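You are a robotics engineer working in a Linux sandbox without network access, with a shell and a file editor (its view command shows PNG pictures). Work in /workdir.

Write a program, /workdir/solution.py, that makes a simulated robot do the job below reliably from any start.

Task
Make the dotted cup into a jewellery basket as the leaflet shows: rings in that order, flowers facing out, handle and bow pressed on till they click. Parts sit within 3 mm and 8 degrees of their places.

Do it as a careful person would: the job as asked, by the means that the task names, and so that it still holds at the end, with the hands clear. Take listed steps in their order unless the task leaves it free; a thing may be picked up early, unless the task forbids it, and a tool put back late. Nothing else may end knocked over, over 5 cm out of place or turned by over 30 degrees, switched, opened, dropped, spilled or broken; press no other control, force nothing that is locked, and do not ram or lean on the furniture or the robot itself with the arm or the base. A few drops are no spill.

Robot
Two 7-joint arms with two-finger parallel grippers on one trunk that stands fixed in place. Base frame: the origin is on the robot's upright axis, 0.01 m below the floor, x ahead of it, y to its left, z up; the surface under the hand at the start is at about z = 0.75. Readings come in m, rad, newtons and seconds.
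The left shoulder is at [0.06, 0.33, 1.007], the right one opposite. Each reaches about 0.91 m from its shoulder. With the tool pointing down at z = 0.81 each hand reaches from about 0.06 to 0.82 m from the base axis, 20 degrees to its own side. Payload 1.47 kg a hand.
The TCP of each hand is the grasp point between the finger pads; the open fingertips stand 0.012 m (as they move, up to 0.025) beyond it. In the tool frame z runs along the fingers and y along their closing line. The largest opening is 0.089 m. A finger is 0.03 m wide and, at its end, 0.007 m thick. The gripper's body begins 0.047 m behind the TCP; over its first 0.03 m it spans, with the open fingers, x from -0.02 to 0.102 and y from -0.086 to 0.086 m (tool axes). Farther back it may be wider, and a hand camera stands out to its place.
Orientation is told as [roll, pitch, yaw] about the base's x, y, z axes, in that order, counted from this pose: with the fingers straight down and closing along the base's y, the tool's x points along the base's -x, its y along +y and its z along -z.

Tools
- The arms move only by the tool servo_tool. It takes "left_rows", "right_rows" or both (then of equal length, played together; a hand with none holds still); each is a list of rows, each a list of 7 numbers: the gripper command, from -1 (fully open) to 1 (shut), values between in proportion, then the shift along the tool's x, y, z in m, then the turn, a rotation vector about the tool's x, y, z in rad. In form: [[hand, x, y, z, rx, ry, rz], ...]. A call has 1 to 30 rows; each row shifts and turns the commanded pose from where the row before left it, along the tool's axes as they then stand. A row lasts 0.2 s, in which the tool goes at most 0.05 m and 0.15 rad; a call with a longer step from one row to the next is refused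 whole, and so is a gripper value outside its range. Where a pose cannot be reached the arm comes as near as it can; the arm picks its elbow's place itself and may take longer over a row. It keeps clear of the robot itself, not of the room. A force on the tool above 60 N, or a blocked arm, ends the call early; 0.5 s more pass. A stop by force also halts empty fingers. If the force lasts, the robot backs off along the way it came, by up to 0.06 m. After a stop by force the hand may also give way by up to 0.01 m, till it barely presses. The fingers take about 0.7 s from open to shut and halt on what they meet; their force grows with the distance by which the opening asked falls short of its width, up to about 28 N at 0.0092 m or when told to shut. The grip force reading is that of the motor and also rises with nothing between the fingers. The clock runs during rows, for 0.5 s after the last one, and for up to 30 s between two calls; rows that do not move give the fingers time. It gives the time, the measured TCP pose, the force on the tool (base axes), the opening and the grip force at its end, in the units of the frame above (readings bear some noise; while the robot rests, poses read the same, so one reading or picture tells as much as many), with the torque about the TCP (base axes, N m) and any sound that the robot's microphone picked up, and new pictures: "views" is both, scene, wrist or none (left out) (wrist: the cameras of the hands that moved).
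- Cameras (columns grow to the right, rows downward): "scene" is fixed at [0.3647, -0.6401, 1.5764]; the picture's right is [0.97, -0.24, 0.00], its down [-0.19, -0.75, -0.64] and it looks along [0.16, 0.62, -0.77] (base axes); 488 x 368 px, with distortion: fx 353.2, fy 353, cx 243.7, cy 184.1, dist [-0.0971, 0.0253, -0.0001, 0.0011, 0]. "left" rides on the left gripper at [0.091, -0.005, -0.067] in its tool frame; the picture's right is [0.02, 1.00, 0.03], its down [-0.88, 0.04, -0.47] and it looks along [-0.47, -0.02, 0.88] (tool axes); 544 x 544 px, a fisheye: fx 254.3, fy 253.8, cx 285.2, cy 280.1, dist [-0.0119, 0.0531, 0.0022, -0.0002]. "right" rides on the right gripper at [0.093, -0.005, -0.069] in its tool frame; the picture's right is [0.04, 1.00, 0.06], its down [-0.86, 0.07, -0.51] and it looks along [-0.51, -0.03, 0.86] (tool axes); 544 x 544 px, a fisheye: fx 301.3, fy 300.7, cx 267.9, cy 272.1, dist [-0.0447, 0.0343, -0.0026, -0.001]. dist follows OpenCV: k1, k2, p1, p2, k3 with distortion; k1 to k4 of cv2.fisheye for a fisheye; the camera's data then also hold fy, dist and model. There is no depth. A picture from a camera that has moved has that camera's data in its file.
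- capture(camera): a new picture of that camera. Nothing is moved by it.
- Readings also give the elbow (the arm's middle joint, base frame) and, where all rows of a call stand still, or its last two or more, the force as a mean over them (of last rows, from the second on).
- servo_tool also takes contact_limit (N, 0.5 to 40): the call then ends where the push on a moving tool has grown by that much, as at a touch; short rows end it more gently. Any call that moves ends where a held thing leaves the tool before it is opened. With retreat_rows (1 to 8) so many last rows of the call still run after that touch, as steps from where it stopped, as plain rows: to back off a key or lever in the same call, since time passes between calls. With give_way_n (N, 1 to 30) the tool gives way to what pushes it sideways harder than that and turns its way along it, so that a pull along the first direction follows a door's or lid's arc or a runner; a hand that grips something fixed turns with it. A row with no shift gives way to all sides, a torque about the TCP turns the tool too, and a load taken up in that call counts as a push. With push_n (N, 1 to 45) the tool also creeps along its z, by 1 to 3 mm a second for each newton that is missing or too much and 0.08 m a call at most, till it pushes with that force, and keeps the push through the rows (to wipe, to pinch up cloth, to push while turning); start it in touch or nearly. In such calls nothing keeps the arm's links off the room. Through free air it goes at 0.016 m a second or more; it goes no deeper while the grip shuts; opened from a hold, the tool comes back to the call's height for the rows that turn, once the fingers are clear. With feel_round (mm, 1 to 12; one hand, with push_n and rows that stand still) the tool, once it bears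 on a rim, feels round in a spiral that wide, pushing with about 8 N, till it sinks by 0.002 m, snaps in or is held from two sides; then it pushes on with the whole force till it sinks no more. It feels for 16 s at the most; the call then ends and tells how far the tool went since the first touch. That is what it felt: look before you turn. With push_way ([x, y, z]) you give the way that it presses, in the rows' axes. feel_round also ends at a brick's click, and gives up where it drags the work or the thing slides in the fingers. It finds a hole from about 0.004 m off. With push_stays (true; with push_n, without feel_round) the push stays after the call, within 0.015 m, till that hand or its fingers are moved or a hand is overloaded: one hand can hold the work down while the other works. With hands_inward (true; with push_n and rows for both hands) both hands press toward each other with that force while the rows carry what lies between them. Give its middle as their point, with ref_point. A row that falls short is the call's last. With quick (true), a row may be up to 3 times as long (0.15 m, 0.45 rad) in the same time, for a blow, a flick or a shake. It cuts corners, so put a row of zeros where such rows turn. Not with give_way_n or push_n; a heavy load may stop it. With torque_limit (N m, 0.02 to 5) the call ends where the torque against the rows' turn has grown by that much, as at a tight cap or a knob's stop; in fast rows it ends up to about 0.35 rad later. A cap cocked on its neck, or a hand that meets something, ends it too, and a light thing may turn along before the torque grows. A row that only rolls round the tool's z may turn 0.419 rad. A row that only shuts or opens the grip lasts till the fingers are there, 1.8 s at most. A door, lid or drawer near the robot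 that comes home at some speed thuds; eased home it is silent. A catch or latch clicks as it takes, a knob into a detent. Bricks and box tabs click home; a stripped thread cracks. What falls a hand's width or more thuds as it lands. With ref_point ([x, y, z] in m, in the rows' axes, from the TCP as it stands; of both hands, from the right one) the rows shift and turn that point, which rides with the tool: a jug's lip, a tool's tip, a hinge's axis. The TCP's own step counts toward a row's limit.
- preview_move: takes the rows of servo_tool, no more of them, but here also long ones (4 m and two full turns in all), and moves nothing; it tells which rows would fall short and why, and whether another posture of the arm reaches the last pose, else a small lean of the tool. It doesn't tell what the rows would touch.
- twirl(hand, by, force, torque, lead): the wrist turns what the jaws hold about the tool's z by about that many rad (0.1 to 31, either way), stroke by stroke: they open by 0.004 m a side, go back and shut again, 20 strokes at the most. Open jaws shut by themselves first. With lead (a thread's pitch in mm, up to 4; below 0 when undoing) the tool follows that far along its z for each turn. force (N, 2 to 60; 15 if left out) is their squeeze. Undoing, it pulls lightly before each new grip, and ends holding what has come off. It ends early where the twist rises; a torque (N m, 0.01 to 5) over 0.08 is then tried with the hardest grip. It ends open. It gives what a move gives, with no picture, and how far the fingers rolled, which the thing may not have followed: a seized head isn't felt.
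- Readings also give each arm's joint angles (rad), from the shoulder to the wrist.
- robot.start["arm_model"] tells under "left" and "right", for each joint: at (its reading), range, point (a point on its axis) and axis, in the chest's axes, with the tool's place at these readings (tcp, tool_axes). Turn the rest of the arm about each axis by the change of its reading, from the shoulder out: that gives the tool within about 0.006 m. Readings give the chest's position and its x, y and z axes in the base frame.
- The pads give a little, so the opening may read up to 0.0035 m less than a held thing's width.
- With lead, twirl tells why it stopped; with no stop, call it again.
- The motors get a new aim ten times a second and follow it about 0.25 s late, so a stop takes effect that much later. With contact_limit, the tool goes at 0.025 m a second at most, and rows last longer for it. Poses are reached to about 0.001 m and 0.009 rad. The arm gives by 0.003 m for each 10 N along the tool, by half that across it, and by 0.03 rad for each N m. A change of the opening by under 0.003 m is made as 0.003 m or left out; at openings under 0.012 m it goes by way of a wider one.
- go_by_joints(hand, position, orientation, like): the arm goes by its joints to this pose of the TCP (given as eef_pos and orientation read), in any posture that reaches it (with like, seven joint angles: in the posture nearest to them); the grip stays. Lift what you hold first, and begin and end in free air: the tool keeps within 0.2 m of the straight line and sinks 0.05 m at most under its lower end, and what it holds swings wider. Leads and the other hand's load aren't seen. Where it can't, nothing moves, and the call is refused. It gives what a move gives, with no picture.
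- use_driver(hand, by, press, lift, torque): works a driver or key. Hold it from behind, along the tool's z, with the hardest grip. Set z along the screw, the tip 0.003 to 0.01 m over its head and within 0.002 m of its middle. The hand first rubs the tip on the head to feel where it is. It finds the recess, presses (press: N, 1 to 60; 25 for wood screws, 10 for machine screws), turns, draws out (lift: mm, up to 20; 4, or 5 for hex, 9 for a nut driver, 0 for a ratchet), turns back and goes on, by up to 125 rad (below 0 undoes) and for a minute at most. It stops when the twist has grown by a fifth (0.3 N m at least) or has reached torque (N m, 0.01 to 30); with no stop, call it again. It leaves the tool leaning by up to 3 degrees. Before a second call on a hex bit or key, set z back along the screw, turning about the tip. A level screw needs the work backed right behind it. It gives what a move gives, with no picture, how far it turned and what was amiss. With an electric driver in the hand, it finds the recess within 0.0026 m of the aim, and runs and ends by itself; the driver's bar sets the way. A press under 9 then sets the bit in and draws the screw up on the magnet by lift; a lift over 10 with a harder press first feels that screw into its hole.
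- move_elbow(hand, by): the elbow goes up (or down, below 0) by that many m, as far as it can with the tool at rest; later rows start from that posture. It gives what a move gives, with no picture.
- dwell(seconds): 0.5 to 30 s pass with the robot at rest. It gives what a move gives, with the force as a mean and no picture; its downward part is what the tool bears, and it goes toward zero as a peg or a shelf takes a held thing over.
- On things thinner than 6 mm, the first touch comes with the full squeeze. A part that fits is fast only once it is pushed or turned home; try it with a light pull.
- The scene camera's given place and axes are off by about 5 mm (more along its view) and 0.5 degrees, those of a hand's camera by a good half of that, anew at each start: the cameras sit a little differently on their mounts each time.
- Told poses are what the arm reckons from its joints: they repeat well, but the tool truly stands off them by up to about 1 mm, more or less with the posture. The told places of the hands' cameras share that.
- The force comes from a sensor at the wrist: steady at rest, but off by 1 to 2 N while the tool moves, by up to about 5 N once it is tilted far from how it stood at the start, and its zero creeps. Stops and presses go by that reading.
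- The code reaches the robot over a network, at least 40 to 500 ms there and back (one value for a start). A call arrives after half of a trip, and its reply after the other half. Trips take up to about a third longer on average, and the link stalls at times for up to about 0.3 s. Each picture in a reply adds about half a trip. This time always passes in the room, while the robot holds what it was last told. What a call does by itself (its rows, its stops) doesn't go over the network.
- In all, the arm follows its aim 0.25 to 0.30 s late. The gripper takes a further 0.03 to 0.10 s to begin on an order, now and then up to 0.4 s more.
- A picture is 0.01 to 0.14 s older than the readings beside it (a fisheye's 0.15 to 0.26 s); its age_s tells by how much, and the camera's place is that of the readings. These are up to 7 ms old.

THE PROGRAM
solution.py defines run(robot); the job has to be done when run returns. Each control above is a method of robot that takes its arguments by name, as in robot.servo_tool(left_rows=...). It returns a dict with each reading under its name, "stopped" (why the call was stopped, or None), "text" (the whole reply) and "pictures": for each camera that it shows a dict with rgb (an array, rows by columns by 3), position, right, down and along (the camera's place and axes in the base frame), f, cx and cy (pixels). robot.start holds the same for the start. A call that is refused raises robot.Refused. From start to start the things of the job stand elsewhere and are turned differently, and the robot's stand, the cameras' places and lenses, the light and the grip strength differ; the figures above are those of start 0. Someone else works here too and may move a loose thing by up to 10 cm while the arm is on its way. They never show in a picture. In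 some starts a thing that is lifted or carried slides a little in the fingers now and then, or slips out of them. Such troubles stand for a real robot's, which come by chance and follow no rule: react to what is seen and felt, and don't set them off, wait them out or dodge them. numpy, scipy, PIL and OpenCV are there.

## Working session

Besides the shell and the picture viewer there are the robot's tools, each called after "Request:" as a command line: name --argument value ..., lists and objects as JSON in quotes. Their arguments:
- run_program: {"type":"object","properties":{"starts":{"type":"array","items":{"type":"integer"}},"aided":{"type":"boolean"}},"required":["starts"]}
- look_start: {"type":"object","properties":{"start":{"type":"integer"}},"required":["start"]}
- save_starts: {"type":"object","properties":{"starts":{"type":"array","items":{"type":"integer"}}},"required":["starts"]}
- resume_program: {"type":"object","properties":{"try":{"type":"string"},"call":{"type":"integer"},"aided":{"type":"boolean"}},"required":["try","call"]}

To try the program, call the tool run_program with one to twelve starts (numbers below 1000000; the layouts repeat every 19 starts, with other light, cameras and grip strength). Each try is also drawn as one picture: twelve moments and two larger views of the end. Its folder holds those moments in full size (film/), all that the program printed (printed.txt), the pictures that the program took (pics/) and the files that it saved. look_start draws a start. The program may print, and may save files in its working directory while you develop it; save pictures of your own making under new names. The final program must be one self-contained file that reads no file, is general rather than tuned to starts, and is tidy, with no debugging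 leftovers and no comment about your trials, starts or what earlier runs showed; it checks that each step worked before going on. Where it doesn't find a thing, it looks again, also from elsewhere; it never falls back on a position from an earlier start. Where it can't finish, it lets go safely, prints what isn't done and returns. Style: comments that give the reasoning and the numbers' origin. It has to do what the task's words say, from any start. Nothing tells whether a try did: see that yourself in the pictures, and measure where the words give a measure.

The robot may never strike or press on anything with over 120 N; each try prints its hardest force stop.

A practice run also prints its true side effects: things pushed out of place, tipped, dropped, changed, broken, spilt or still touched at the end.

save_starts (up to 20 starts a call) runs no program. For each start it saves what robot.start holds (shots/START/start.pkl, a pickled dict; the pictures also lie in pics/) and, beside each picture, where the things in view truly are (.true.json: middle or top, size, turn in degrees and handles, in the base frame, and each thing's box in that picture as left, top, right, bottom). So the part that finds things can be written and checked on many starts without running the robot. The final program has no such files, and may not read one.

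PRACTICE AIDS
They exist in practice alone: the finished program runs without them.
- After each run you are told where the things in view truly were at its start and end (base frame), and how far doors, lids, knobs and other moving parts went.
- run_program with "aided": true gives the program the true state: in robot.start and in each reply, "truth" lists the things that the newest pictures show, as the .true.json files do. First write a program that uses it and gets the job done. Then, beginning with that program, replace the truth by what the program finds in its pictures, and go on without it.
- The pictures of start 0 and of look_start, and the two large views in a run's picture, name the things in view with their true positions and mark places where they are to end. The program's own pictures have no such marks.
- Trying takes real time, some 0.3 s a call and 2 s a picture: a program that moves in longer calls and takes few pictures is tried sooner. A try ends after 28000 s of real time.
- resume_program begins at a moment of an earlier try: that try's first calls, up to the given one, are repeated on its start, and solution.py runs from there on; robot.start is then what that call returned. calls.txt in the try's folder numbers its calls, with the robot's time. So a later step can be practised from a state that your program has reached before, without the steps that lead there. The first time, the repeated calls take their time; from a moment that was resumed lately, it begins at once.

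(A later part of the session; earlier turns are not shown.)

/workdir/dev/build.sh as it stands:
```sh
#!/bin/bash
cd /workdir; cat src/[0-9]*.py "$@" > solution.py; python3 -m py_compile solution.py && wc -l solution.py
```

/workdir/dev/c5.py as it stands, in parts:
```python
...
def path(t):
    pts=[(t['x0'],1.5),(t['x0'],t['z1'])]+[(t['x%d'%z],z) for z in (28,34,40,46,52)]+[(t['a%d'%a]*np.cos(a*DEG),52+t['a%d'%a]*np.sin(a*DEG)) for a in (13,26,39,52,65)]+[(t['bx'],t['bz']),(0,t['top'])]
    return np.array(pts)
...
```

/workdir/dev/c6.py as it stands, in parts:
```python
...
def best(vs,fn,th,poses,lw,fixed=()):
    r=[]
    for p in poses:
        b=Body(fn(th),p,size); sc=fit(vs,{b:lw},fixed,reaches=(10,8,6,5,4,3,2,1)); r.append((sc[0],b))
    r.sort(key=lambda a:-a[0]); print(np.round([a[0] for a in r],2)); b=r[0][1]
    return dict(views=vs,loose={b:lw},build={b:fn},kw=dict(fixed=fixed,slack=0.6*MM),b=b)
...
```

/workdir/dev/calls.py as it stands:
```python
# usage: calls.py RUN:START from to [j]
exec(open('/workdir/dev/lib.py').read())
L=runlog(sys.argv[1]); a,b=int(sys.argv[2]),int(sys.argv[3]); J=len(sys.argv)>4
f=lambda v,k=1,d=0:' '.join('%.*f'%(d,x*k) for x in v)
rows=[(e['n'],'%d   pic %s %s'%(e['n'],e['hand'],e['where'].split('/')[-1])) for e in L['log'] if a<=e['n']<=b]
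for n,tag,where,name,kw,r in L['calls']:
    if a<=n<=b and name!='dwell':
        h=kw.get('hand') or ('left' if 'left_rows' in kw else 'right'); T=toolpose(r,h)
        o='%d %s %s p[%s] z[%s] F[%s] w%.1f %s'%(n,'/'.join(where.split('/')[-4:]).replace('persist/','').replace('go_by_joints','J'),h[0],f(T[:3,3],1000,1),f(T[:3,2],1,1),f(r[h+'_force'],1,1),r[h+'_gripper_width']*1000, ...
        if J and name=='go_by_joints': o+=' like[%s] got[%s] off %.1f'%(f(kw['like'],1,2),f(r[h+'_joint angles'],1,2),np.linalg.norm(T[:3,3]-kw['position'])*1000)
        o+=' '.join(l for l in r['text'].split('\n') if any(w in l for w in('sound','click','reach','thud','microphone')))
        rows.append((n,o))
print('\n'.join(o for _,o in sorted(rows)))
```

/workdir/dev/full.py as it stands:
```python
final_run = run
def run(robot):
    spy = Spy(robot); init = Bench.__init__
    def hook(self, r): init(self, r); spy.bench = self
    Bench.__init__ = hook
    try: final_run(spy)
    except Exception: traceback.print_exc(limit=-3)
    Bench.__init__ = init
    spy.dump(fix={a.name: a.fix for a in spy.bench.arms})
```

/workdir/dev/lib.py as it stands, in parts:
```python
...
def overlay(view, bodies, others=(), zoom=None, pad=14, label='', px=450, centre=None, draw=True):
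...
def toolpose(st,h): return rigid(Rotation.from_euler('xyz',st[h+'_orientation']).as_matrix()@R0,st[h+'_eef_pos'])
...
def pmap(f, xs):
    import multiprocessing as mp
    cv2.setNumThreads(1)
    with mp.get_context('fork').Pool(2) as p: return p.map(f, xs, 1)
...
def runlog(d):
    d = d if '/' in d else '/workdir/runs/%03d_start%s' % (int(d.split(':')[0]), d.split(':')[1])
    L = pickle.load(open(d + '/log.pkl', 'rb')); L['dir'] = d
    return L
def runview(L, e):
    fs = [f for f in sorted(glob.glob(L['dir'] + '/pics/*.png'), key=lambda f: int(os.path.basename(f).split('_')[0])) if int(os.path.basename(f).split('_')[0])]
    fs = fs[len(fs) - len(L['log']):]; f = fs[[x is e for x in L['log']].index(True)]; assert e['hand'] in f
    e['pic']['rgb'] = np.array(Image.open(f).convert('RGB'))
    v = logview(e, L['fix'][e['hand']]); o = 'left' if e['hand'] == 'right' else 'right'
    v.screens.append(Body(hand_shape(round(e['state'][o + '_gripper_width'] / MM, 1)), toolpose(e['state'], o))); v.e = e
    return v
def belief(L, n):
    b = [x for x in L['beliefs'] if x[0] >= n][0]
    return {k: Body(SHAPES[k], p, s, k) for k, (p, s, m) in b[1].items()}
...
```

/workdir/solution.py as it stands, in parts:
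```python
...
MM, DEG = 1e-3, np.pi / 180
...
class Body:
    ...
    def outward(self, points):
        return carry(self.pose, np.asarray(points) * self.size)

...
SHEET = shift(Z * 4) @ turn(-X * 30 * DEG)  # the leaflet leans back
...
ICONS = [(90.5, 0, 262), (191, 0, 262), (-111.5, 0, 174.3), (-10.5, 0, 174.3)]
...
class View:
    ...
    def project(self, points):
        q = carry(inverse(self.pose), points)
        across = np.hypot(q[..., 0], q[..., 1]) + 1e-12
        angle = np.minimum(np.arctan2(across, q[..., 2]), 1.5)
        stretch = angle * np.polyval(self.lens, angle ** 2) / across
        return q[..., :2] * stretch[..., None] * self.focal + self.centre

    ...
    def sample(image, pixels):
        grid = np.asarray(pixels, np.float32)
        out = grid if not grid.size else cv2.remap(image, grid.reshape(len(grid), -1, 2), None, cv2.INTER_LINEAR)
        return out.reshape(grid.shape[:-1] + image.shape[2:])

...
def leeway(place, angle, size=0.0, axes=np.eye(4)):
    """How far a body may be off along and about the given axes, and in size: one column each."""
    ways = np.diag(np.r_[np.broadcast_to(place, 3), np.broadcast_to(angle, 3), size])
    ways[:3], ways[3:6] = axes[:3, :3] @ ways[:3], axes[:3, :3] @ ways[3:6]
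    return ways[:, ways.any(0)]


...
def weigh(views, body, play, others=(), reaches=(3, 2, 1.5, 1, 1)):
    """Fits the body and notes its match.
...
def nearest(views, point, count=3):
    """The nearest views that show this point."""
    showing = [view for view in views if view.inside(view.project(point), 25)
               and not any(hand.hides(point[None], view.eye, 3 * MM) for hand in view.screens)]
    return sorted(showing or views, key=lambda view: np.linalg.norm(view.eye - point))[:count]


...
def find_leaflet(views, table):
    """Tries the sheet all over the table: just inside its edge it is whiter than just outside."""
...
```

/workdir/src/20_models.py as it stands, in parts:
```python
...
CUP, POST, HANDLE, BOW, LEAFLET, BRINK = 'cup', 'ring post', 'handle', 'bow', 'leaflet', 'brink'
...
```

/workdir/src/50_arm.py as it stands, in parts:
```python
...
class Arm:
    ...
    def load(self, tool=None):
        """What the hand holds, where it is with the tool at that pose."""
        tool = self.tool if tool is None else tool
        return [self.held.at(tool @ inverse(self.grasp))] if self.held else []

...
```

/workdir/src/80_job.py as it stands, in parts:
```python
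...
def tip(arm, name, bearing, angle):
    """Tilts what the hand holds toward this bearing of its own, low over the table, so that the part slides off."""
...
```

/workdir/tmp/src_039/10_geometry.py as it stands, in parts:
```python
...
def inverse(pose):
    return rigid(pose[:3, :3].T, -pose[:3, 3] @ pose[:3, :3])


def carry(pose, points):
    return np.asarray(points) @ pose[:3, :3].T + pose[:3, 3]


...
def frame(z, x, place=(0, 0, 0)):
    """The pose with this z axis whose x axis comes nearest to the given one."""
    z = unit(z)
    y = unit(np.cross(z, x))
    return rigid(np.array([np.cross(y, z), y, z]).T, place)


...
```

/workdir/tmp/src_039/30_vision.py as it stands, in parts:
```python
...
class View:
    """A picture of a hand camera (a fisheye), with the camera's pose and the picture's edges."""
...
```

View /workdir/tmp/a.png

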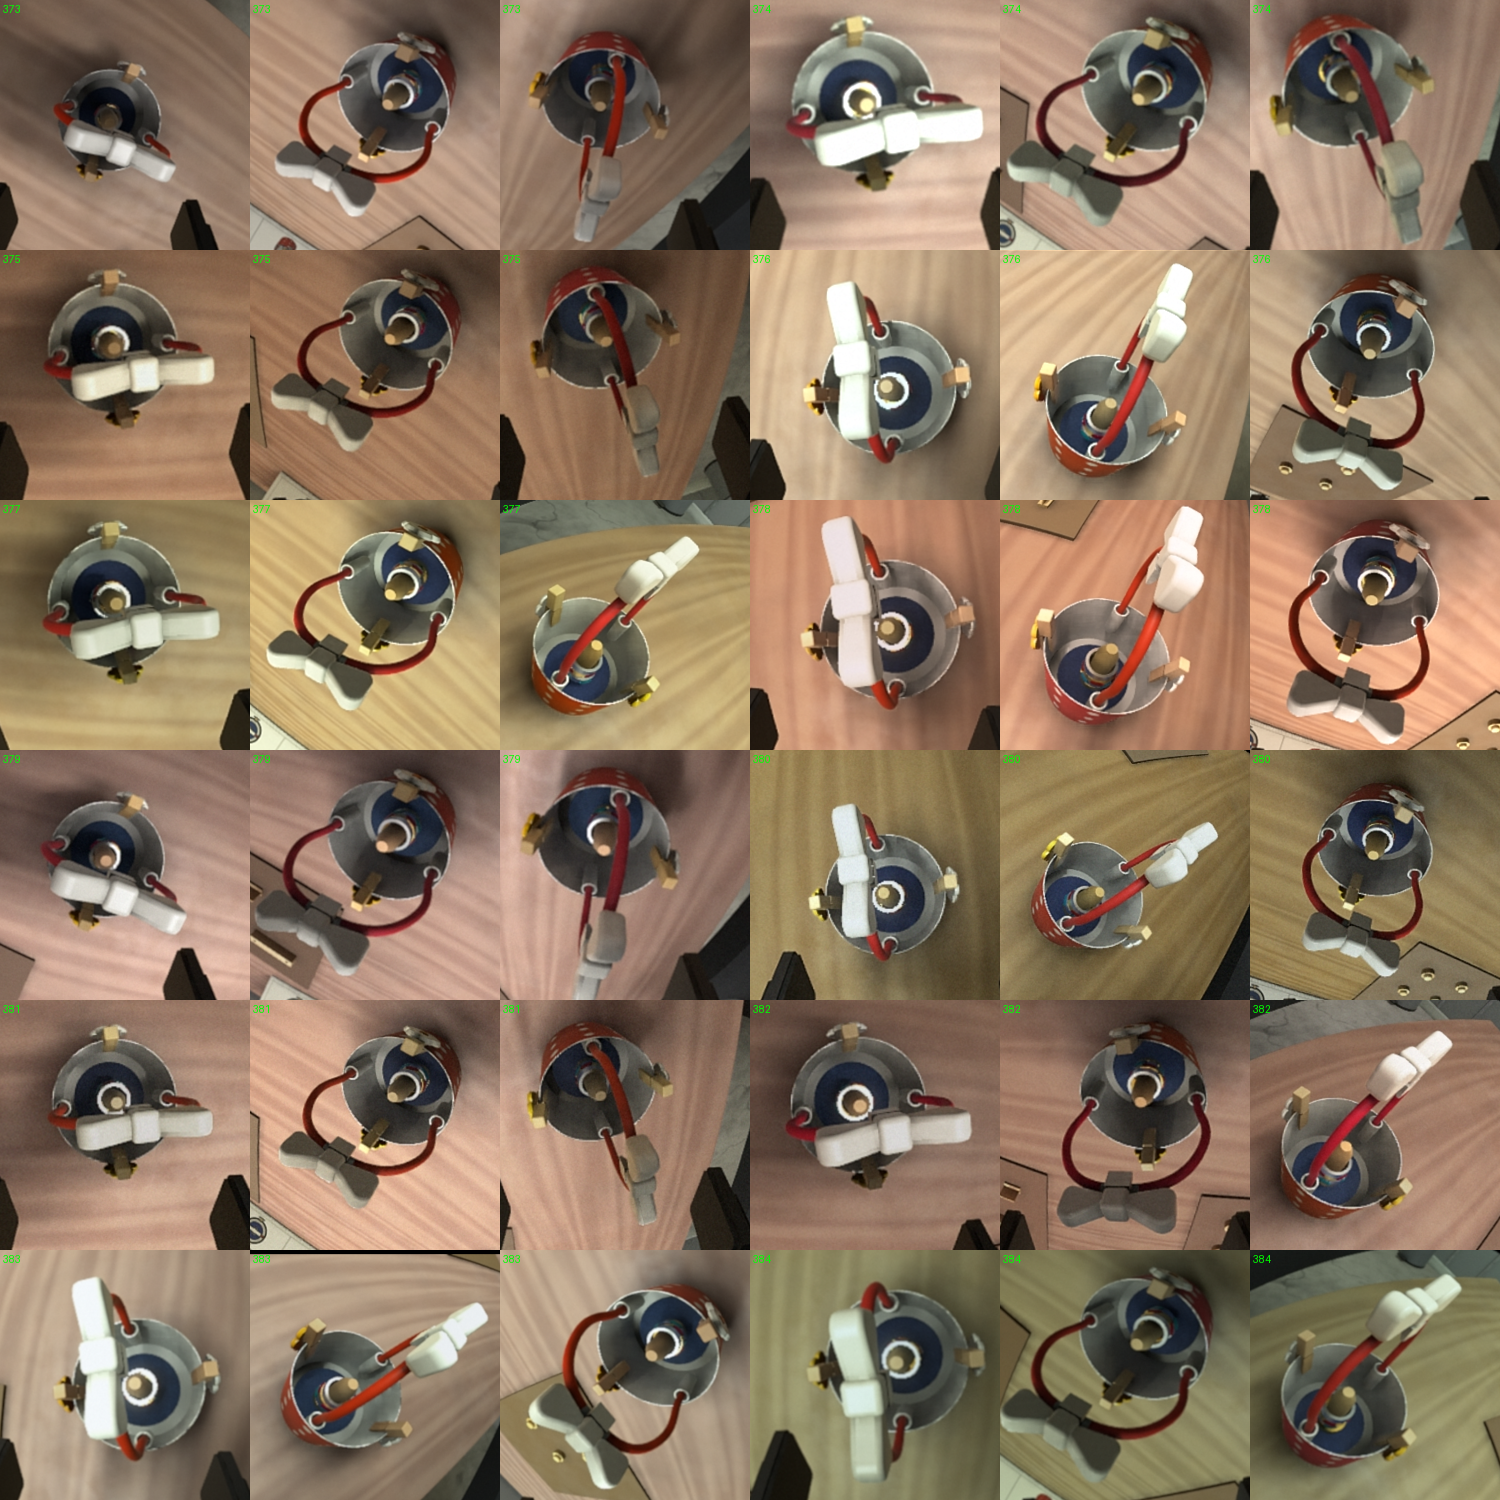

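```bash
cd /workdir && cat > dev/e15.py <<'EOF'
exec(open('/workdir/dev/lib.py').read())
R={373:[(.609,.186),(.664,.107),(.676,.173),(.597,.119)],374:[(.669,.259),(.671,.187),(.598,.184),(.596,.257)],375:[(.681,.3),(.659,.237),(.744,.278),(.722,.215)],
376:[(.674,-.044),(.756,.016),(.685,.027),(.745,-.055)],377:[(.662,.193),(.718,.156),(.756,.213),(.699,.25)],378:[(.501,.33),(.576,.336),(.582,.261),(.507,.255)],
379:[(.539,.336),(.635,.295),(.607,.363),(.567,.268)],380:[(.557,.164),(.624,.166),(.622,.233),(.555,.231)],381:[(.624,.274),(.686,.252),(.602,.211),(.664,.189)],
382:[(.703,.149),(.634,.157),(.695,.079),(.625,.088)],383:[(.722,.056),(.706,-.016),(.65,.073),(.633,0)],384:[(.629,.25),(.7,.22),(.599,.18),(.668,.15)]}
st=pickle.load(open('shots/0/start.pkl','rb')); mount={h:inverse(toolpose(st,h))@View(st['pictures'][h]).pose for h in('left','right')}
ims=[]
for s,rs in R.items():
    fs=sorted(glob.glob(f'runs/046_start{s}/pics/*.json'),key=lambda f:int(os.path.basename(f).split('_')[0])); seq=[]; best=(0,None)
    for k,f in enumerate(fs):
        if 'scene' in f: continue
        j=json.load(open(f)); P=frame(j['along'],j['right'],j['position']); T=P@inverse(mount['left' if 'left' in os.path.basename(f) else 'right']); tip=carry(T,Z*0.022)
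        for n,r in zip('gold blue red silver'.split(),rs):
            if np.linalg.norm(tip[:2]-r)<0.015 and tip[2]<0.8 and n not in seq: seq.append(n)
        if k<40:
            im=np.array(Image.open(f[:-5]+'.png').convert('RGB')).astype(int); sc=(im[100:444,100:444].min(2)>120).mean()*(P[0,2]>0.4)
            if sc>best[0]: best=(sc,f,P)
    print(s,seq); P=best[2]
    ims.append(Image.open(best[1][:-5]+'.png').convert('RGB').rotate(np.degrees(np.arctan2(P[2,0],-P[2,1])),Image.BICUBIC).crop((52,72,492,472)))
out=Image.new('RGB',(440*4,400*3))
for k,im in enumerate(ims): out.paste(im,(k%4*440,k//4*400))
out.save('tmp/a.png')
EOF
python3 dev/e15.py
```

```text
373 ['gold', 'blue', 'red', 'silver']
374 ['gold', 'blue', 'red', 'silver']
375 ['gold', 'blue', 'red', 'silver']
376 ['gold', 'silver']
377 ['gold', 'blue', 'red', 'silver']
378 ['gold', 'blue', 'red', 'silver']
379 ['gold', 'blue', 'red', 'silver']
380 []
381 []
382 ['gold', 'blue', 'red', 'silver']
383 ['blue', 'silver']
384 []
```

View /workdir/tmp/a.png

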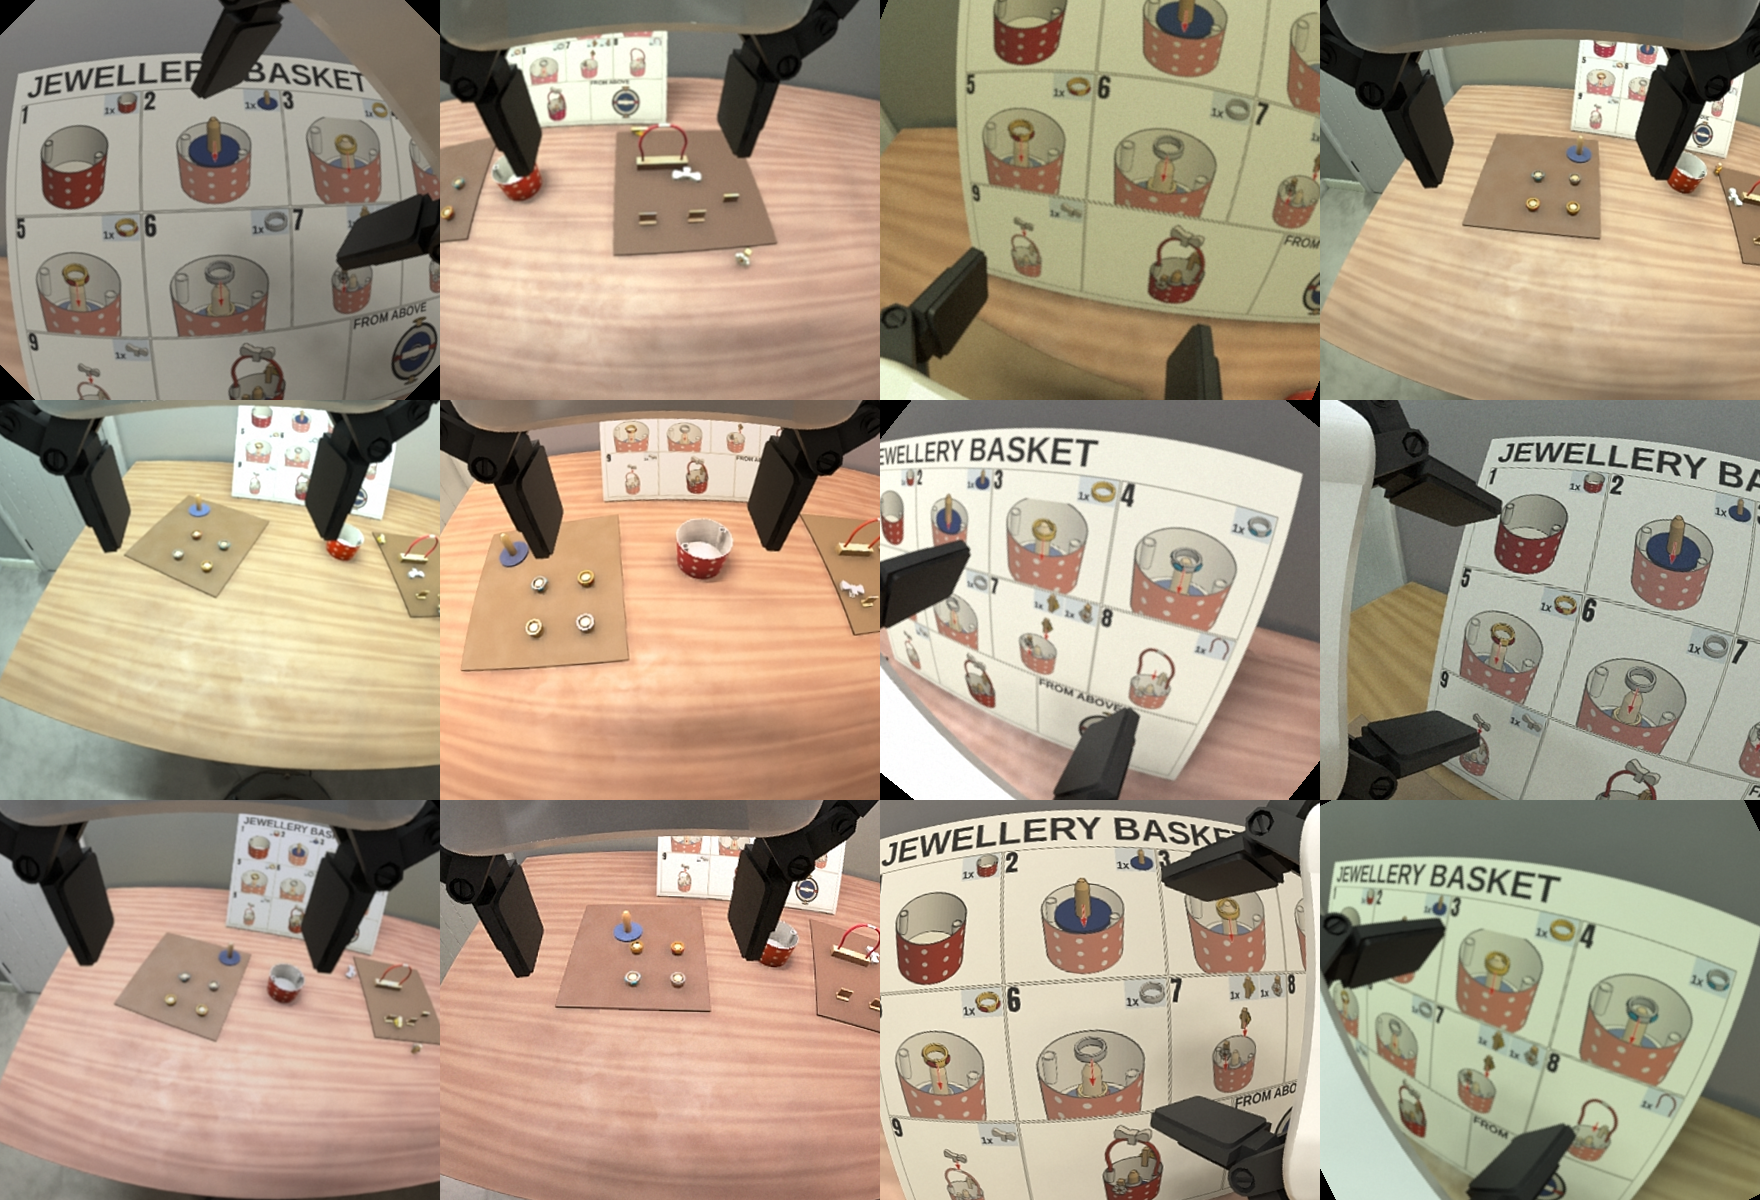

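```bash
cd /workdir && grep -n "def read_leaflet" -A22 solution.py; python3 - <<'EOF'
s=open('/workdir/dev/e15.py').read()
s=s[:s.index('ims=[]')]+'''
CZ=dict(zip(R,(.762,.762,.76,.766,.76,.774,.775,.774,.756,.758,.761,.776)))
def one(s):
    rs=R[s]
    fs=[f for f in sorted(glob.glob(f'runs/046_start{s}/pics/*.json'),key=lambda f:int(os.path.basename(f).split('_')[0])) if 'scene' not in f]; tips=[]
    for f in fs:
        j=json.load(open(f)); P=frame(j['along'],j['right'],j['position']); tips.append(carry(P@inverse(mount['left' if 'left' in os.path.basename(f) else 'right']),Z*0.022))
    tips=np.array(tips); d=[np.linalg.norm(tips-np.r_[r,CZ[s]+0.004],axis=1) for r in rs]
    print(s,[(n,int(k),round(float(x)*1000)) for k,n,x in sorted((x.argmin(),n,x.min()) for x,n in zip(d,'gold blue red silver'.split()))])
    views=[View(load(f[:-5]+'.png')) for f in fs[:45]]
    lf=find_leaflet(views[:10],CZ[s]-0.0225); weigh(nearest(views,lf.middle,6),lf,leeway(0.004,(0,0,2*DEG)))
    out=[]
    for at in ICONS:
        g=np.mgrid[15:-15:90j,-15:15:90j]; pts=lf.outward(carry(SHEET,np.dstack([g[1],0*g[0],g[0]])+at)*MM)
        out.append(np.hstack([v.sample(v.raw,v.project(pts)) for v in nearest(views,pts[45,45],2)]))
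    return np.hstack(out)
rows=pmap(one,list(R))
Image.fromarray(np.hstack([np.vstack(rows[:6]),np.zeros((540,30,3),np.uint8),np.vstack(rows[6:])])).save('tmp/a.png')
'''
open('/workdir/dev/e15.py','w').write(s)
EOF
python3 dev/e15.py
```

```text
1453:    def read_leaflet(self):
1454-        """The order of the rings, from a close-up of each pair of their steps."""
1455-        if LEAFLET not in self.things or self.things[LEAFLET].match < 0.7:
1456-            self.survey()
1457-        if LEAFLET not in self.things:
1458-            raise Setback('the leaflet is nowhere to be seen')
1459-        leaflet, views = self.things[LEAFLET], []
1460-        for pair in (ICONS[:2], ICONS[2:]):
1461-            spot = Body(SHAPES[CUP], shift(leaflet.outward(carry(SHEET, np.mean(pair, 0)) * MM)), 0.01)
1462-            arm, front = self.nearer_arm(spot), -leaflet.pose[:3, 1]
1463-            arm.other.park()
1464-            arm.look_at(spot, [front + Z * up for up in (0.6, 1, 0.3)], (0.17, 0.22, 0.3))
1465-            views.append(arm.view())
1466-        if weigh(views, leaflet, leeway(4 * MM, DEG), reaches=(8, 6, 4, 3, 2, 1)) < 0.5:
1467-            raise Setback('the leaflet is not where it was')
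1468-        leaflet.match = 1
1469-        return read_ring_order(views, leaflet)
1470-
1471-    def tell_rings_apart(self):
1472-        """From straight above they all just glare, so their sides are compared."""
1473-        samples = []
1474-        for name in RINGS:
1475-            views, ring = self.inspect(name), self.things[name]
373 [('gold', 67, 9), ('blue', 79, 8), ('red', 93, 7), ('silver', 105, 8)]
375 [('gold', 75, 4), ('blue', 87, 4), ('red', 99, 4), ('silver', 122, 5)]
378 [('gold', 84, 14), ('blue', 96, 14), ('red', 108, 13), ('silver', 120, 14)]
380 [('gold', 75, 22), ('blue', 87, 22), ('red', 99, 22), ('silver', 111, 22)]
382 [('gold', 70, 19), ('blue', 84, 18), ('red', 96, 19), ('silver', 108, 19)]
383 [('gold', 75, 20), ('blue', 87, 3), ('red', 99, 21), ('silver', 111, 4)]
374 [('gold', 75, 8), ('blue', 87, 9), ('red', 99, 7), ('silver', 111, 7)]
376 [('gold', 67, 10), ('blue', 79, 22), ('red', 91, 22), ('silver', 103, 10)]
377 [('gold', 75, 14), ('blue', 87, 13), ('red', 99, 14), ('silver', 111, 14)]
379 [('gold', 67, 11), ('blue', 79, 10), ('red', 93, 11), ('silver', 105, 10)]
381 [('gold', 83, 19), ('blue', 95, 19), ('red', 107, 18), ('silver', 119, 19)]
384 [('gold', 67, 20), ('blue', 79, 19), ('red', 91, 20), ('silver', 103, 20)]
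```

View /workdir/tmp/a.png

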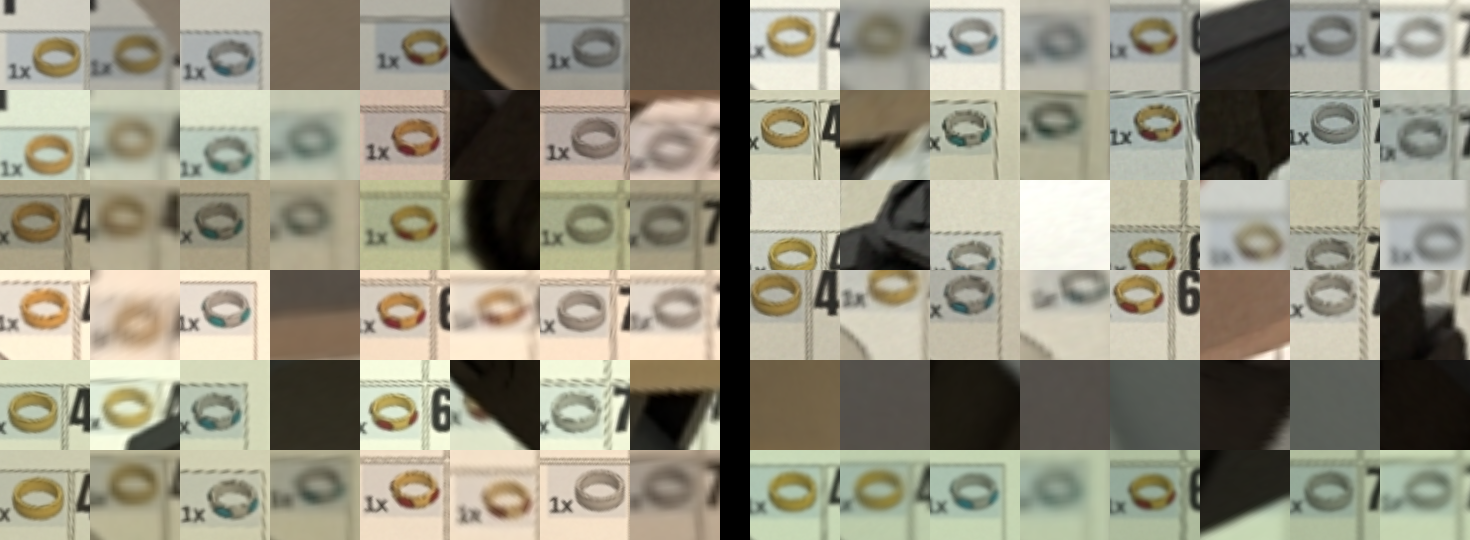

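```bash
cd /workdir && cat tmp/dropcfg.py dev/stray.py; grep -n "Refused" -B6 -A6 solution.py | head -80
```

```text
DROP = (*RINGS, *PEGS)
spied_run = run
def run(robot):
    global bring, persist
    rng = np.random.default_rng(int(time.time() * 1000) % 2**31); todo = set(DROP); plain = bring; keep = persist
    persist = lambda *a, goes=4: keep(*a, goes=min(goes, 4))
    def bring(arm, pose, hover):
        if arm.held.name in todo and np.linalg.norm((pose - arm.bench.cup.pose)[:2, 3]) < 0.06:
            todo.discard(arm.held.name); plain(arm, pose, hover); name = arm.held.name
            a = rng.uniform(-np.pi, np.pi); want = arm.bench.cup.middle + carry(turn(Z * a), X * rng.uniform(0.016, 0.027))
            arm.line(shift((want - arm.load()[0].middle) * (1, 1, 0)) @ arm.aim)
            arm.line(above(arm.aim, -0.008), contact_limit=2); NOTE('DROP', name, a / DEG, np.linalg.norm(want - arm.bench.cup.middle) / MM)
            arm.jaws(arm.opening + 0.012, 2); arm.bench.settle(); arm.jaws(0)
        plain(arm, pose, hover)
    try: spied_run(robot)
    finally: bring, persist = plain, keep
1247-        self.fumbles = collections.defaultdict(list)  # the grasps that failed on each thing
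1248-        self.arms = self.left, self.right = Arm(self, 'left'), Arm(self, 'right')
1249-
1250-    def call(self, control, **arguments):
1251-        try:
1252-            reply = getattr(self.robot, control)(**arguments)
1253:        except self.robot.Refused as refusal:
1254-            raise Setback(f'{control} was refused: {refusal}') from None
1255-        self.clicked |= any(sound in str(reply.get('heard')) for sound in ('snap', 'click'))
1256-        if control != 'capture':
1257-            self.readings, self.settled = reply, control == 'dwell'
1258-            for arm in self.arms:
1259-                arm.check_hold()
```

```bash
cd /workdir && dev/build.sh dev/spy.py dev/full.py tmp/dropcfg.py dev/stray.py
```

```text
2356 solution.py
```

Request:
run_program --starts '[401,402,403,404]' --aided true

```text
start 401: the program ran to its end; ended at 2792 s after 1720 calls; force stops 0; side effects: none; picture: runs/047_start401/film.png
truly, at the start (base frame, m): basket body middle [0.689, -0.093, 0.758], turned -87.0 degrees; ring post middle [0.755, 0.164, 0.762], turned 15.0 degrees; wide gold ring middle [0.703, 0.149, 0.749], turned -80.0 degrees; blue stone ring middle [0.634, 0.157, 0.749], turned -80.0 degrees; red stone ring middle [0.695, 0.079, 0.749], turned 132.0 degrees; wide silver ring middle [0.625, 0.088, 0.749], turned 138.0 degrees; white flower peg middle [0.512, -0.332, 0.743], turned 125.0 degrees; yellow flower peg middle [0.599, -0.365, 0.743], turned -126.0 degrees; arched handle middle [0.664, -0.267, 0.786], turned -112.0 degrees; white bow middle [0.671, -0.338, 0.743], turned 166.0 degrees; trim board middle [0.624, -0.293, 0.746], turned -112.0 degrees
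truly, at the end (base frame, m): basket body middle [0.421, -0.002, 0.758], turned -87.0 degrees; ring post middle [0.421, -0.003, 0.762], turned 165.0 degrees; blue stone ring middle [0.42, -0.001, 0.751], turned -10.0 degrees; red stone ring middle [0.42, -0.003, 0.757], turned -12.0 degrees; wide silver ring middle [0.445, 0.016, 0.752], turned 128.0 degrees; white flower peg middle [0.512, -0.332, 0.743], turned 125.0 degrees; yellow flower peg middle [0.599, -0.365, 0.743], turned -126.0 degrees; arched handle middle [0.664, -0.267, 0.786], turned -112.0 degrees; white bow middle [0.671, -0.338, 0.743], turned 166.0 degrees; trim board middle [0.624, -0.293, 0.746], turned -112.0 degrees
truly, parts that move: teal box left front ear turns from 90 (shut) to 0 (open) degrees: -0 at the start, -0 to -0 on the way, -0 at the end; teal box left side turns from 90 (shut) to 0 (open) degrees: -0 at the start, -0 to -0 on the way, -0 at the end
Setback: the gold ring slipped out of the fingers.
Setback: the blue stone ring slipped out of the fingers.
Setback: the red stone ring slipped out of the fingers.
Setback: the silver ring slipped out of the fingers.
Setback: the silver ring is nowhere to be seen.
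Setback: the silver ring is nowhere to be seen.
Setback: the silver ring is nowhere to be seen.
Cannot go on: the silver ring is nowhere to be seen.
Not in place: silver ring, white flower peg, yellow flower peg, handle, bow.

start 402: the program ran to its end; ended at 4589 s after 2928 calls; force stops 0; side effects: none; picture: runs/047_start402/film.png
truly, at the start (base frame, m): basket body middle [0.717, -0.238, 0.761], turned -97.0 degrees; ring post middle [0.794, -0.046, 0.764], turned 109.0 degrees; wide gold ring middle [0.722, 0.056, 0.75], turned 70.0 degrees; blue stone ring middle [0.706, -0.016, 0.75], turned 86.0 degrees; red stone ring middle [0.65, 0.073, 0.75], turned 119.0 degrees; wide silver ring middle [0.633, 0.0, 0.75], turned 138.0 degrees; white flower peg middle [0.441, -0.481, 0.75], turned 130.0 degrees; yellow flower peg middle [0.606, -0.504, 0.745], turned 54.0 degrees; arched handle middle [0.631, -0.52, 0.79], turned -110.0 degrees; white bow middle [0.506, -0.561, 0.745], turned -99.0 degrees; trim board middle [0.588, -0.549, 0.748], turned -110.0 degrees; ring board middle [0.733, 0.054, 0.743], turned -103.0 degrees
truly, at the end (base frame, m): basket body middle [0.437, -0.01, 0.761], turned -86.0 degrees; ring post middle [0.438, -0.01, 0.764], turned 88.0 degrees; wide gold ring middle [0.437, -0.011, 0.746], turned -46.0 degrees; blue stone ring middle [0.436, -0.011, 0.752], turned -11.0 degrees; red stone ring middle [0.436, -0.011, 0.759], turned -128.0 degrees; wide silver ring middle [0.436, -0.01, 0.765], turned -123.0 degrees; white flower peg middle [0.394, -0.013, 0.787], turned -87.0 degrees; yellow flower peg middle [0.48, -0.006, 0.787], turned 95.0 degrees; arched handle middle [0.437, -0.01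, 0.814], turned 94.0 degrees; white bow middle [0.437, -0.01, 0.866], turned -86.0 degrees; trim board middle [0.589, -0.549, 0.748], turned -110.0 degrees
Setback: the cup slipped out of the fingers.
Setback: the gold ring slipped out of the fingers.
Setback: the blue stone ring slipped out of the fingers.
Setback: the red stone ring slipped out of the fingers.
Setback: the ring post slipped out of the fingers.
Setback: the silver ring slipped out of the fingers.
Setback: the white flower peg slipped out of the fingers.
Setback: the white flower peg is nowhere to be seen.
Setback: the yellow flower peg slipped out of the fingers.
The basket is finished.

start 403: the program ran to its end; ended at 5030 s after 2569 calls; force stops 0; side effects: none; picture: runs/047_start403/film.png
truly, at the start (base frame, m): basket body middle [0.712, -0.04, 0.776], turned -84.0 degrees; ring post middle [0.688, 0.332, 0.78], turned -58.0 degrees; wide gold ring middle [0.629, 0.25, 0.766], turned -105.0 degrees; blue stone ring middle [0.7, 0.22, 0.766], turned 91.0 degrees; red stone ring middle [0.599, 0.18, 0.766], turned -51.0 degrees; wide silver ring middle [0.668, 0.15, 0.766], turned 160.0 degrees; white flower peg middle [0.427, -0.299, 0.76], turned 2.0 degrees; yellow flower peg middle [0.581, -0.403, 0.76], turned -62.0 degrees; arched handle middle [0.62, -0.263, 0.806], turned -109.0 degrees; white bow middle [0.573, -0.24, 0.76], turned 27.0 degrees; trim board middle [0.578, -0.294, 0.763], turned -109.0 degrees
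truly, at the end (base frame, m): basket body middle [0.417, 0.0, 0.776], turned -95.0 degrees; ring post middle [0.423, -0.001, 0.792], turned 98.0 degrees; wide gold ring middle [0.423, 0.001, 0.774], turned -23.0 degrees; blue stone ring middle [0.424, 0.001, 0.781], turned 74.0 degrees; red stone ring middle [0.425, 0.001, 0.787], turned 22.0 degrees; wide silver ring middle [0.425, 0.0, 0.794], turned 83.0 degrees; white flower peg middle [0.429, 0.001, 0.76], turned -142.0 degrees; yellow flower peg middle [0.581, -0.403, 0.76], turned -62.0 degrees; arched handle middle [0.62, -0.263, 0.806], turned -109.0 degrees; white bow middle [0.573, -0.24, 0.76], turned 27.0 degrees; trim board middle [0.578, -0.294, 0.763], turned -109.0 degrees
Setback: the gold ring slipped out of the fingers.
Setback: the ring post slipped out of the fingers.
Setback: the blue stone ring slipped out of the fingers.
Setback: the red stone ring slipped out of the fingers.
Setback: the silver ring slipped out of the fingers.
Setback: the white flower peg slipped out of the fingers.
Setback: the white flower peg is nowhere to be seen.
Setback: there is no free way for the right arm.
Setback: the ring post did not go home.
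Setback: the ring post did not go home.
Setback: there is no free way for the right arm.
Setback: the ring post did not go home.
Setback: the ring post did not go home.
Cannot go on: the ring post did not go home.
Setback: there is no free way for the right arm.
Setback: there is no free way for the right arm.
Not in place: white flower peg, yellow flower peg, handle, bow.

start 404: the program ran to its end; ended at 2423 s after 1466 calls; force stops 0; side effects: none; picture: runs/047_start404/film.png
truly, at the start (base frame, m): basket body middle [0.685, 0.124, 0.757], turned -96.0 degrees; ring post middle [0.812, 0.378, 0.76], turned 45.0 degrees; wide gold ring middle [0.692, 0.336, 0.747], turned 91.0 degrees; blue stone ring middle [0.627, 0.262, 0.747], turned 107.0 degrees; red stone ring middle [0.697, 0.267, 0.747], turned -19.0 degrees; wide silver ring middle [0.622, 0.331, 0.747], turned 176.0 degrees; white flower peg middle [0.513, -0.19, 0.747], turned 16.0 degrees; yellow flower peg middle [0.81, -0.132, 0.742], turned 49.0 degrees; arched handle middle [0.703, -0.161, 0.784], turned -103.0 degrees; white bow middle [0.627, -0.292, 0.742], turned 165.0 degrees; trim board middle [0.667, -0.194, 0.745], turned -103.0 degrees; ring board middle [0.702, 0.337, 0.74], turned -86.0 degrees
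truly, at the end (base frame, m): basket body middle [0.444, -0.002, 0.757], turned -91.0 degrees; ring post middle [0.444, -0.002, 0.76], turned 51.0 degrees; red stone ring middle [0.444, 0.0, 0.755], turned 112.0 degrees; wide silver ring middle [0.443, -0.002, 0.761], turned 168.0 degrees; white flower peg middle [0.422, -0.014, 0.754], turned -62.0 degrees; yellow flower peg middle [0.81, -0.132, 0.742], turned 49.0 degrees; arched handle middle [0.703, -0.161, 0.784], turned -103.0 degrees; white bow middle [0.627, -0.292, 0.742], turned 165.0 degrees
truly, parts that move: teal box left back ear turns from 90 (shut) to 0 (open) degrees: 0 at the start, 0 to 0 on the way, 0 at the end
Setback: the gold ring slipped out of the fingers.
Setback: the blue stone ring slipped out of the fingers.
Setback: the red stone ring slipped out of the fingers.
Setback: the silver ring slipped out of the fingers.
Setback: the white flower peg slipped out of the fingers.
Setback: no hand can lift the ring post.
Setback: no hand can lift the ring post.
Setback: no hand can lift the ring post.
Cannot go on: no hand can lift the ring post.
Not in place: white flower peg, yellow flower peg, handle, bow.
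```

```bash
cd /workdir && for s in 401 403 404; do echo == $s; awk '/DROP/{buf=""} {buf=buf"\n"$0} END{print buf}' runs/047_start$s/notes.txt | grep -v -E "review|load|align|take " | cut -c1-130 | head -42; done; grep -n "def stray" -A32 src/60_bench.py
```

```text
== 401

1092: DROP silver ring 36.02 17.64
1095: SETBACK the silver ring slipped out of the fingers
1112: sits silver ring 0.82 [-0.55 -0.94 -6.  ]
1122: stray 1.4 1.0
1132: locate silver ring 0.71 [0.62 0.08 0.75]
1144: inspect silver ring 0.3 [0.62 0.08 0.75]
1192: locate silver ring 0.52 [ 0.57 -0.2   0.75]
1202: inspect silver ring 0.53 [ 0.57 -0.2   0.75]
1248: locate silver ring 0.56 [ 0.57 -0.2   0.75]
1259: inspect silver ring 0.63 [ 0.57 -0.2   0.74]
1271: inspect silver ring 0.36 [ 0.57 -0.2   0.75]
1282: locate silver ring 0.73 [0.69 0.07 0.75]
1293: inspect silver ring 0.28 [0.7  0.08 0.75]
1343: locate silver ring 0.52 [ 0.56 -0.14  0.74]
1353: inspect silver ring 0.3 [ 0.57 -0.14  0.75]
1405: locate silver ring 0.51 [0.63 0.16 0.76]
1415: inspect silver ring 0.01 [0.63 0.16 0.74]
1415: SETBACK the silver ring is nowhere to be seen
1427: stray 1.4 1.0
1440: locate silver ring 0.49 [0.41 0.04 0.76]
1451: inspect silver ring 0.47 [0.42 0.03 0.74]
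1499: locate silver ring 0.51 [0.7  0.15 0.76]
1510: inspect silver ring 0.33 [0.7  0.15 0.75]
1555: locate silver ring 0.48 [0.61 0.27 0.75]
1565: inspect silver ring 0.33 [0.6  0.27 0.74]
1565: SETBACK the silver ring is nowhere to be seen
1577: stray 0.7 1.0
1587: locate silver ring 0.77 [0.78 0.52 0.76]
1599: inspect silver ring 0.34 [0.78 0.53 0.74]
1648: locate silver ring 0.55 [ 0.57 -0.2   0.75]
1658: inspect silver ring 0.5 [ 0.57 -0.2   0.75]
1706: locate silver ring 0.59 [ 0.57 -0.2   0.75]
1718: inspect silver ring 0.58 [ 0.57 -0.2   0.74]
1718: SETBACK the silver ring is nowhere to be seen
== 403

1318: DROP white flower peg 169.51 20.8
1321: SETBACK the white flower peg slipped out of the fingers
1336: sits white flower peg 0.22 [ 1.6  -3.04 -0.09]
1345: stray 21.68 1.0
1386: locate white flower peg 0.57 [ 0.39 -0.36  0.76]
1397: inspect white flower peg 0.4 [ 0.39 -0.36  0.76]
1444: locate white flower peg 0.38 [ 0.39 -0.36  0.76]
1454: inspect white flower peg 0.38 [ 0.39 -0.36  0.76]
1498: locate white flower peg 0.41 [ 0.39 -0.36  0.76]
1510: inspect white flower peg 0.41 [ 0.39 -0.36  0.76]
1572: inspect cup 0.74 [ 0.41 -0.    0.78]
1583: locate white flower peg 0.29 [ 0.5  -0.13  0.76]
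1631: locate white flower peg 0.39 [ 0.39 -0.36  0.77]
1642: inspect white flower peg 0.42 [ 0.39 -0.36  0.76]
1692: locate white flower peg 0.38 [ 0.39 -0.36  0.76]
1702: inspect white flower peg 0.4 [ 0.39 -0.36  0.76]
1756: inspect cup 0.67 [ 0.41 -0.    0.78]
1768: locate white flower peg 0.41 [ 0.39 -0.36  0.76]
1816: locate white flower peg 0.38 [ 0.38 -0.36  0.75]
1829: inspect white flower peg 0.41 [ 0.39 -0.36  0.76]
1876: locate white flower peg 0.39 [ 0.39 -0.36  0.76]
1887: inspect white flower peg 0.42 [ 0.39 -0.36  0.76]
1941: inspect cup 0.71 [ 0.42 -0.    0.78]
1952: locate white flower peg 0.29 [ 0.39 -0.35  0.76]
1995: locate white flower peg 0.4 [ 0.39 -0.36  0.76]
2004: inspect white flower peg 0.39 [ 0.39 -0.36  0.76]
2051: locate white flower peg 0.39 [ 0.38 -0.36  0.76]
2063: inspect white flower peg 0.4 [ 0.39 -0.36  0.76]
2121: inspect cup 0.69 [ 0.41 -0.    0.78]
2132: locate white flower peg 0.43 [ 0.39 -0.36  0.76]
2184: locate white flower peg 0.31 [ 0.38 -0.36  0.76]
2196: inspect white flower peg 0.4 [ 0.39 -0.36  0.76]
2241: locate white flower peg 0.44 [ 0.39 -0.36  0.76]
2250: inspect white flower peg 0.41 [ 0.39 -0.36  0.76]
2262: inspect ring post 0.68 [ 0.37 -0.34  0.77]
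2294: insert ring post 0.0 False
2301: sits ring post 0.56 [ 0.01 -0.25 -0.22]
2352: locate white flower peg 0.21 [ 0.55 -0.41  0.76]
2398: locate white flower peg 0.21 [ 0.82 -0.3   0.77]
2447: locate white flower peg 0.21 [ 0.82 -0.3   0.77]
2447: SETBACK the white flower peg is nowhere to be seen
== 404

1393: DROP white flower peg -153.81 25.6
1396: SETBACK the white flower peg slipped out of the fingers
1411: sits white flower peg 0.17 [ 0.88  0.01 -0.07]
1420: stray 64.81 1.0
1420: SETBACK no hand can lift the ring post
1433: sits white flower peg 0.17 [ 0.91 -0.15 -0.05]
1442: stray 66.36 1.0
1442: SETBACK no hand can lift the ring post
1455: sits white flower peg 0.15 [ 0.79 -0.25  0.13]
1464: stray 64.55 1.0
1464: SETBACK no hand can lift the ring post
285:    def stray(self):
286-        """The heading from the post to something pale on its dark disc, or None.
287-
288-        It has to show in the same seventh of the disc in all views that see most of that, two at
289-        least. A ring covers a quarter of such a sector or more.
290-        """
291-        views = self.nearer_arm(self.cup).close_ups(self.cup, (0, 12), (-120, 12), (120, 12))
292-        self.review(views)
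293-        post, shares = self.in_basket(POST, self.seated[POST]), []
294-        points = post.outward(lathe(*[(radius, DISC_HEIGHT) for radius in range(15, 26)], count=91) * MM)
295-        for view in views:
296-            seen, dark = view.clear(points, post, self.around(post)), view.tinge('black', view.project(points))
297-            pale, seen = (np.mean([np.roll(mask.reshape(-1, 91), k, 1) for k in range(-6, 7)], (0, 1))
298-                          for mask in (seen & (dark < np.median(dark) - 0.4), seen))
299-            shares.append(np.where(seen > 0.6, pale / np.maximum(seen, 0.6), np.inf))
300-        covered = np.where(np.isfinite(shares).sum(0) > 1, np.min(shares, 0), 0)
301-        NOTE('stray', covered.max() * 100, (np.isfinite(shares).sum(0) > 1).mean())
302-        middle = covered @ (points[:91] - post.middle)
303-        return heading(middle) if covered.max() > 0.15 else None
```

```bash
cd /workdir && cat > dev/e16.py <<'EOF'
exec(open('/workdir/dev/lib.py').read())
ims=[]
for a in sys.argv[1:]:
    r,ns=a.rsplit('@'); L=runlog(r)
    for n in map(int,ns.split(',')):
        e=[e for e in L['log'] if e['n']<=n][-1]; c=belief(L,n)[CUP]
        ims.append(overlay(runview(L,e),[c],pad=5,px=300,label='%s %d'%(r,e['n']),draw=False))
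out=Image.new('RGB',(300*4,300*((len(ims)+3)//4)))
for k,im in enumerate(ims): out.paste(im,(k%4*300,k//4*300))
out.save('tmp/a.png')
EOF
python3 dev/e16.py 47:403@1345,1572,1756,1941,2121,2301 47:401@1122 47:404@1420; python3 dev/calls.py 47:403 1525 1552 | cut -c1-150
```

```text
1526   pic left take
1527 tip/park/travel/J r p[543.7 -413.3 985.7] z[0.7 -0.3 -0.6] F[0.0 1.1 -0.5] w88.8 
1528 tip/park/travel/J r p[466.9 -487.8 1035.2] z[0.4 -0.6 -0.7] F[-0.1 1.2 -0.4] w88.8 
1529 tip/park/travel/J r p[330.0 -359.3 999.7] z[0.0 0.0 -1.0] F[0.1 1.1 -0.6] w88.8 
1530 trace/pour_out/tip/line l p[366.0 -7.0 837.6] z[0.2 -0.7 -0.7] F[-0.7 -0.5 -2.2] w5.6 
1531 trace/pour_out/tip/line l p[386.5 120.8 837.2] z[0.0 -0.7 -0.7] F[-0.3 -0.3 -2.3] w5.6 
1532 trace/pour_out/tip/line l p[405.0 242.6 837.4] z[-0.2 -0.7 -0.7] F[-0.5 -0.4 -2.3] w5.6 
1533 trace/pour_out/tip/line l p[405.1 242.3 820.1] z[-0.2 -0.7 -0.7] F[-0.5 -0.4 -2.3] w5.6 
1534 trace/pour_out/tip/line l p[405.7 223.1 834.0] z[-0.2 -0.5 -0.9] F[-0.6 -0.7 -2.5] w5.6 
1535 trace/pour_out/tip/line l p[404.8 204.9 841.5] z[-0.2 -0.2 -1.0] F[-0.3 -0.1 -2.3] w5.6 
1536 trace/pour_out/tip/line l p[405.3 186.8 842.5] z[-0.2 0.1 -1.0] F[-0.3 -0.2 -2.2] w5.6 
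1537 trace/pour_out/tip/line l p[405.2 172.1 835.7] z[-0.2 0.4 -0.9] F[-0.5 -0.1 -1.8] w5.6 
1538 trace/pour_out/tip/line l p[405.4 160.8 823.6] z[-0.2 0.6 -0.8] F[-0.9 -0.2 -1.3] w5.6 
1539 trace/pour_out/tip/line l p[405.1 154.5 818.4] z[-0.2 0.8 -0.6] F[-1.1 -0.5 -0.9] w5.6 
1540 trace/pour_out/tip/line l p[404.4 152.8 810.8] z[-0.2 0.9 -0.3] F[-1.4 -0.3 -0.6] w5.6 
1541 trace/pour_out/tip/line l p[404.1 157.5 807.3] z[-0.2 1.0 -0.1] F[-1.7 -0.4 0.0] w5.6 
1542 trace/pour_out/tip/line l p[404.9 157.8 837.3] z[-0.2 1.0 -0.1] F[-1.7 -0.5 -0.4] w5.6 
1543 trace/pour_out/tip/line l p[404.5 154.3 847.6] z[-0.2 0.8 -0.6] F[-1.4 -0.4 -1.1] w5.6 
1544 trace/pour_out/tip/line l p[404.8 171.0 865.8] z[-0.2 0.4 -0.9] F[-0.8 -0.4 -1.6] w5.6 
1545 trace/pour_out/tip/line l p[405.3 203.8 871.3] z[-0.2 -0.2 -1.0] F[-0.8 -0.6 -2.1] w5.6 
1546 trace/pour_out/tip/line l p[404.9 241.8 849.6] z[-0.2 -0.7 -0.7] F[-0.6 -0.4 -2.4] w5.6 
1547 bring/go/travel/J l p[449.3 79.1 864.5] z[0.1 -0.7 -0.7] F[-0.8 -0.5 -2.0] w5.6 
1548 bring/go/travel/J l p[371.1 -8.0 851.2] z[0.3 -0.7 -0.7] F[-0.7 -0.7 -2.1] w5.6 
1550   pic left set_down
1551 trace/pour_out/set_down/line l p[371.5 -8.6 851.4] z[0.3 -0.7 -0.7] F[-0.8 -0.5 -2.1] w5.6 
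1552 trace/pour_out/set_down/line l p[371.2 -8.3 815.9] z[0.3 -0.7 -0.7] F[-0.8 -0.9 -1.8] w5.6 
```

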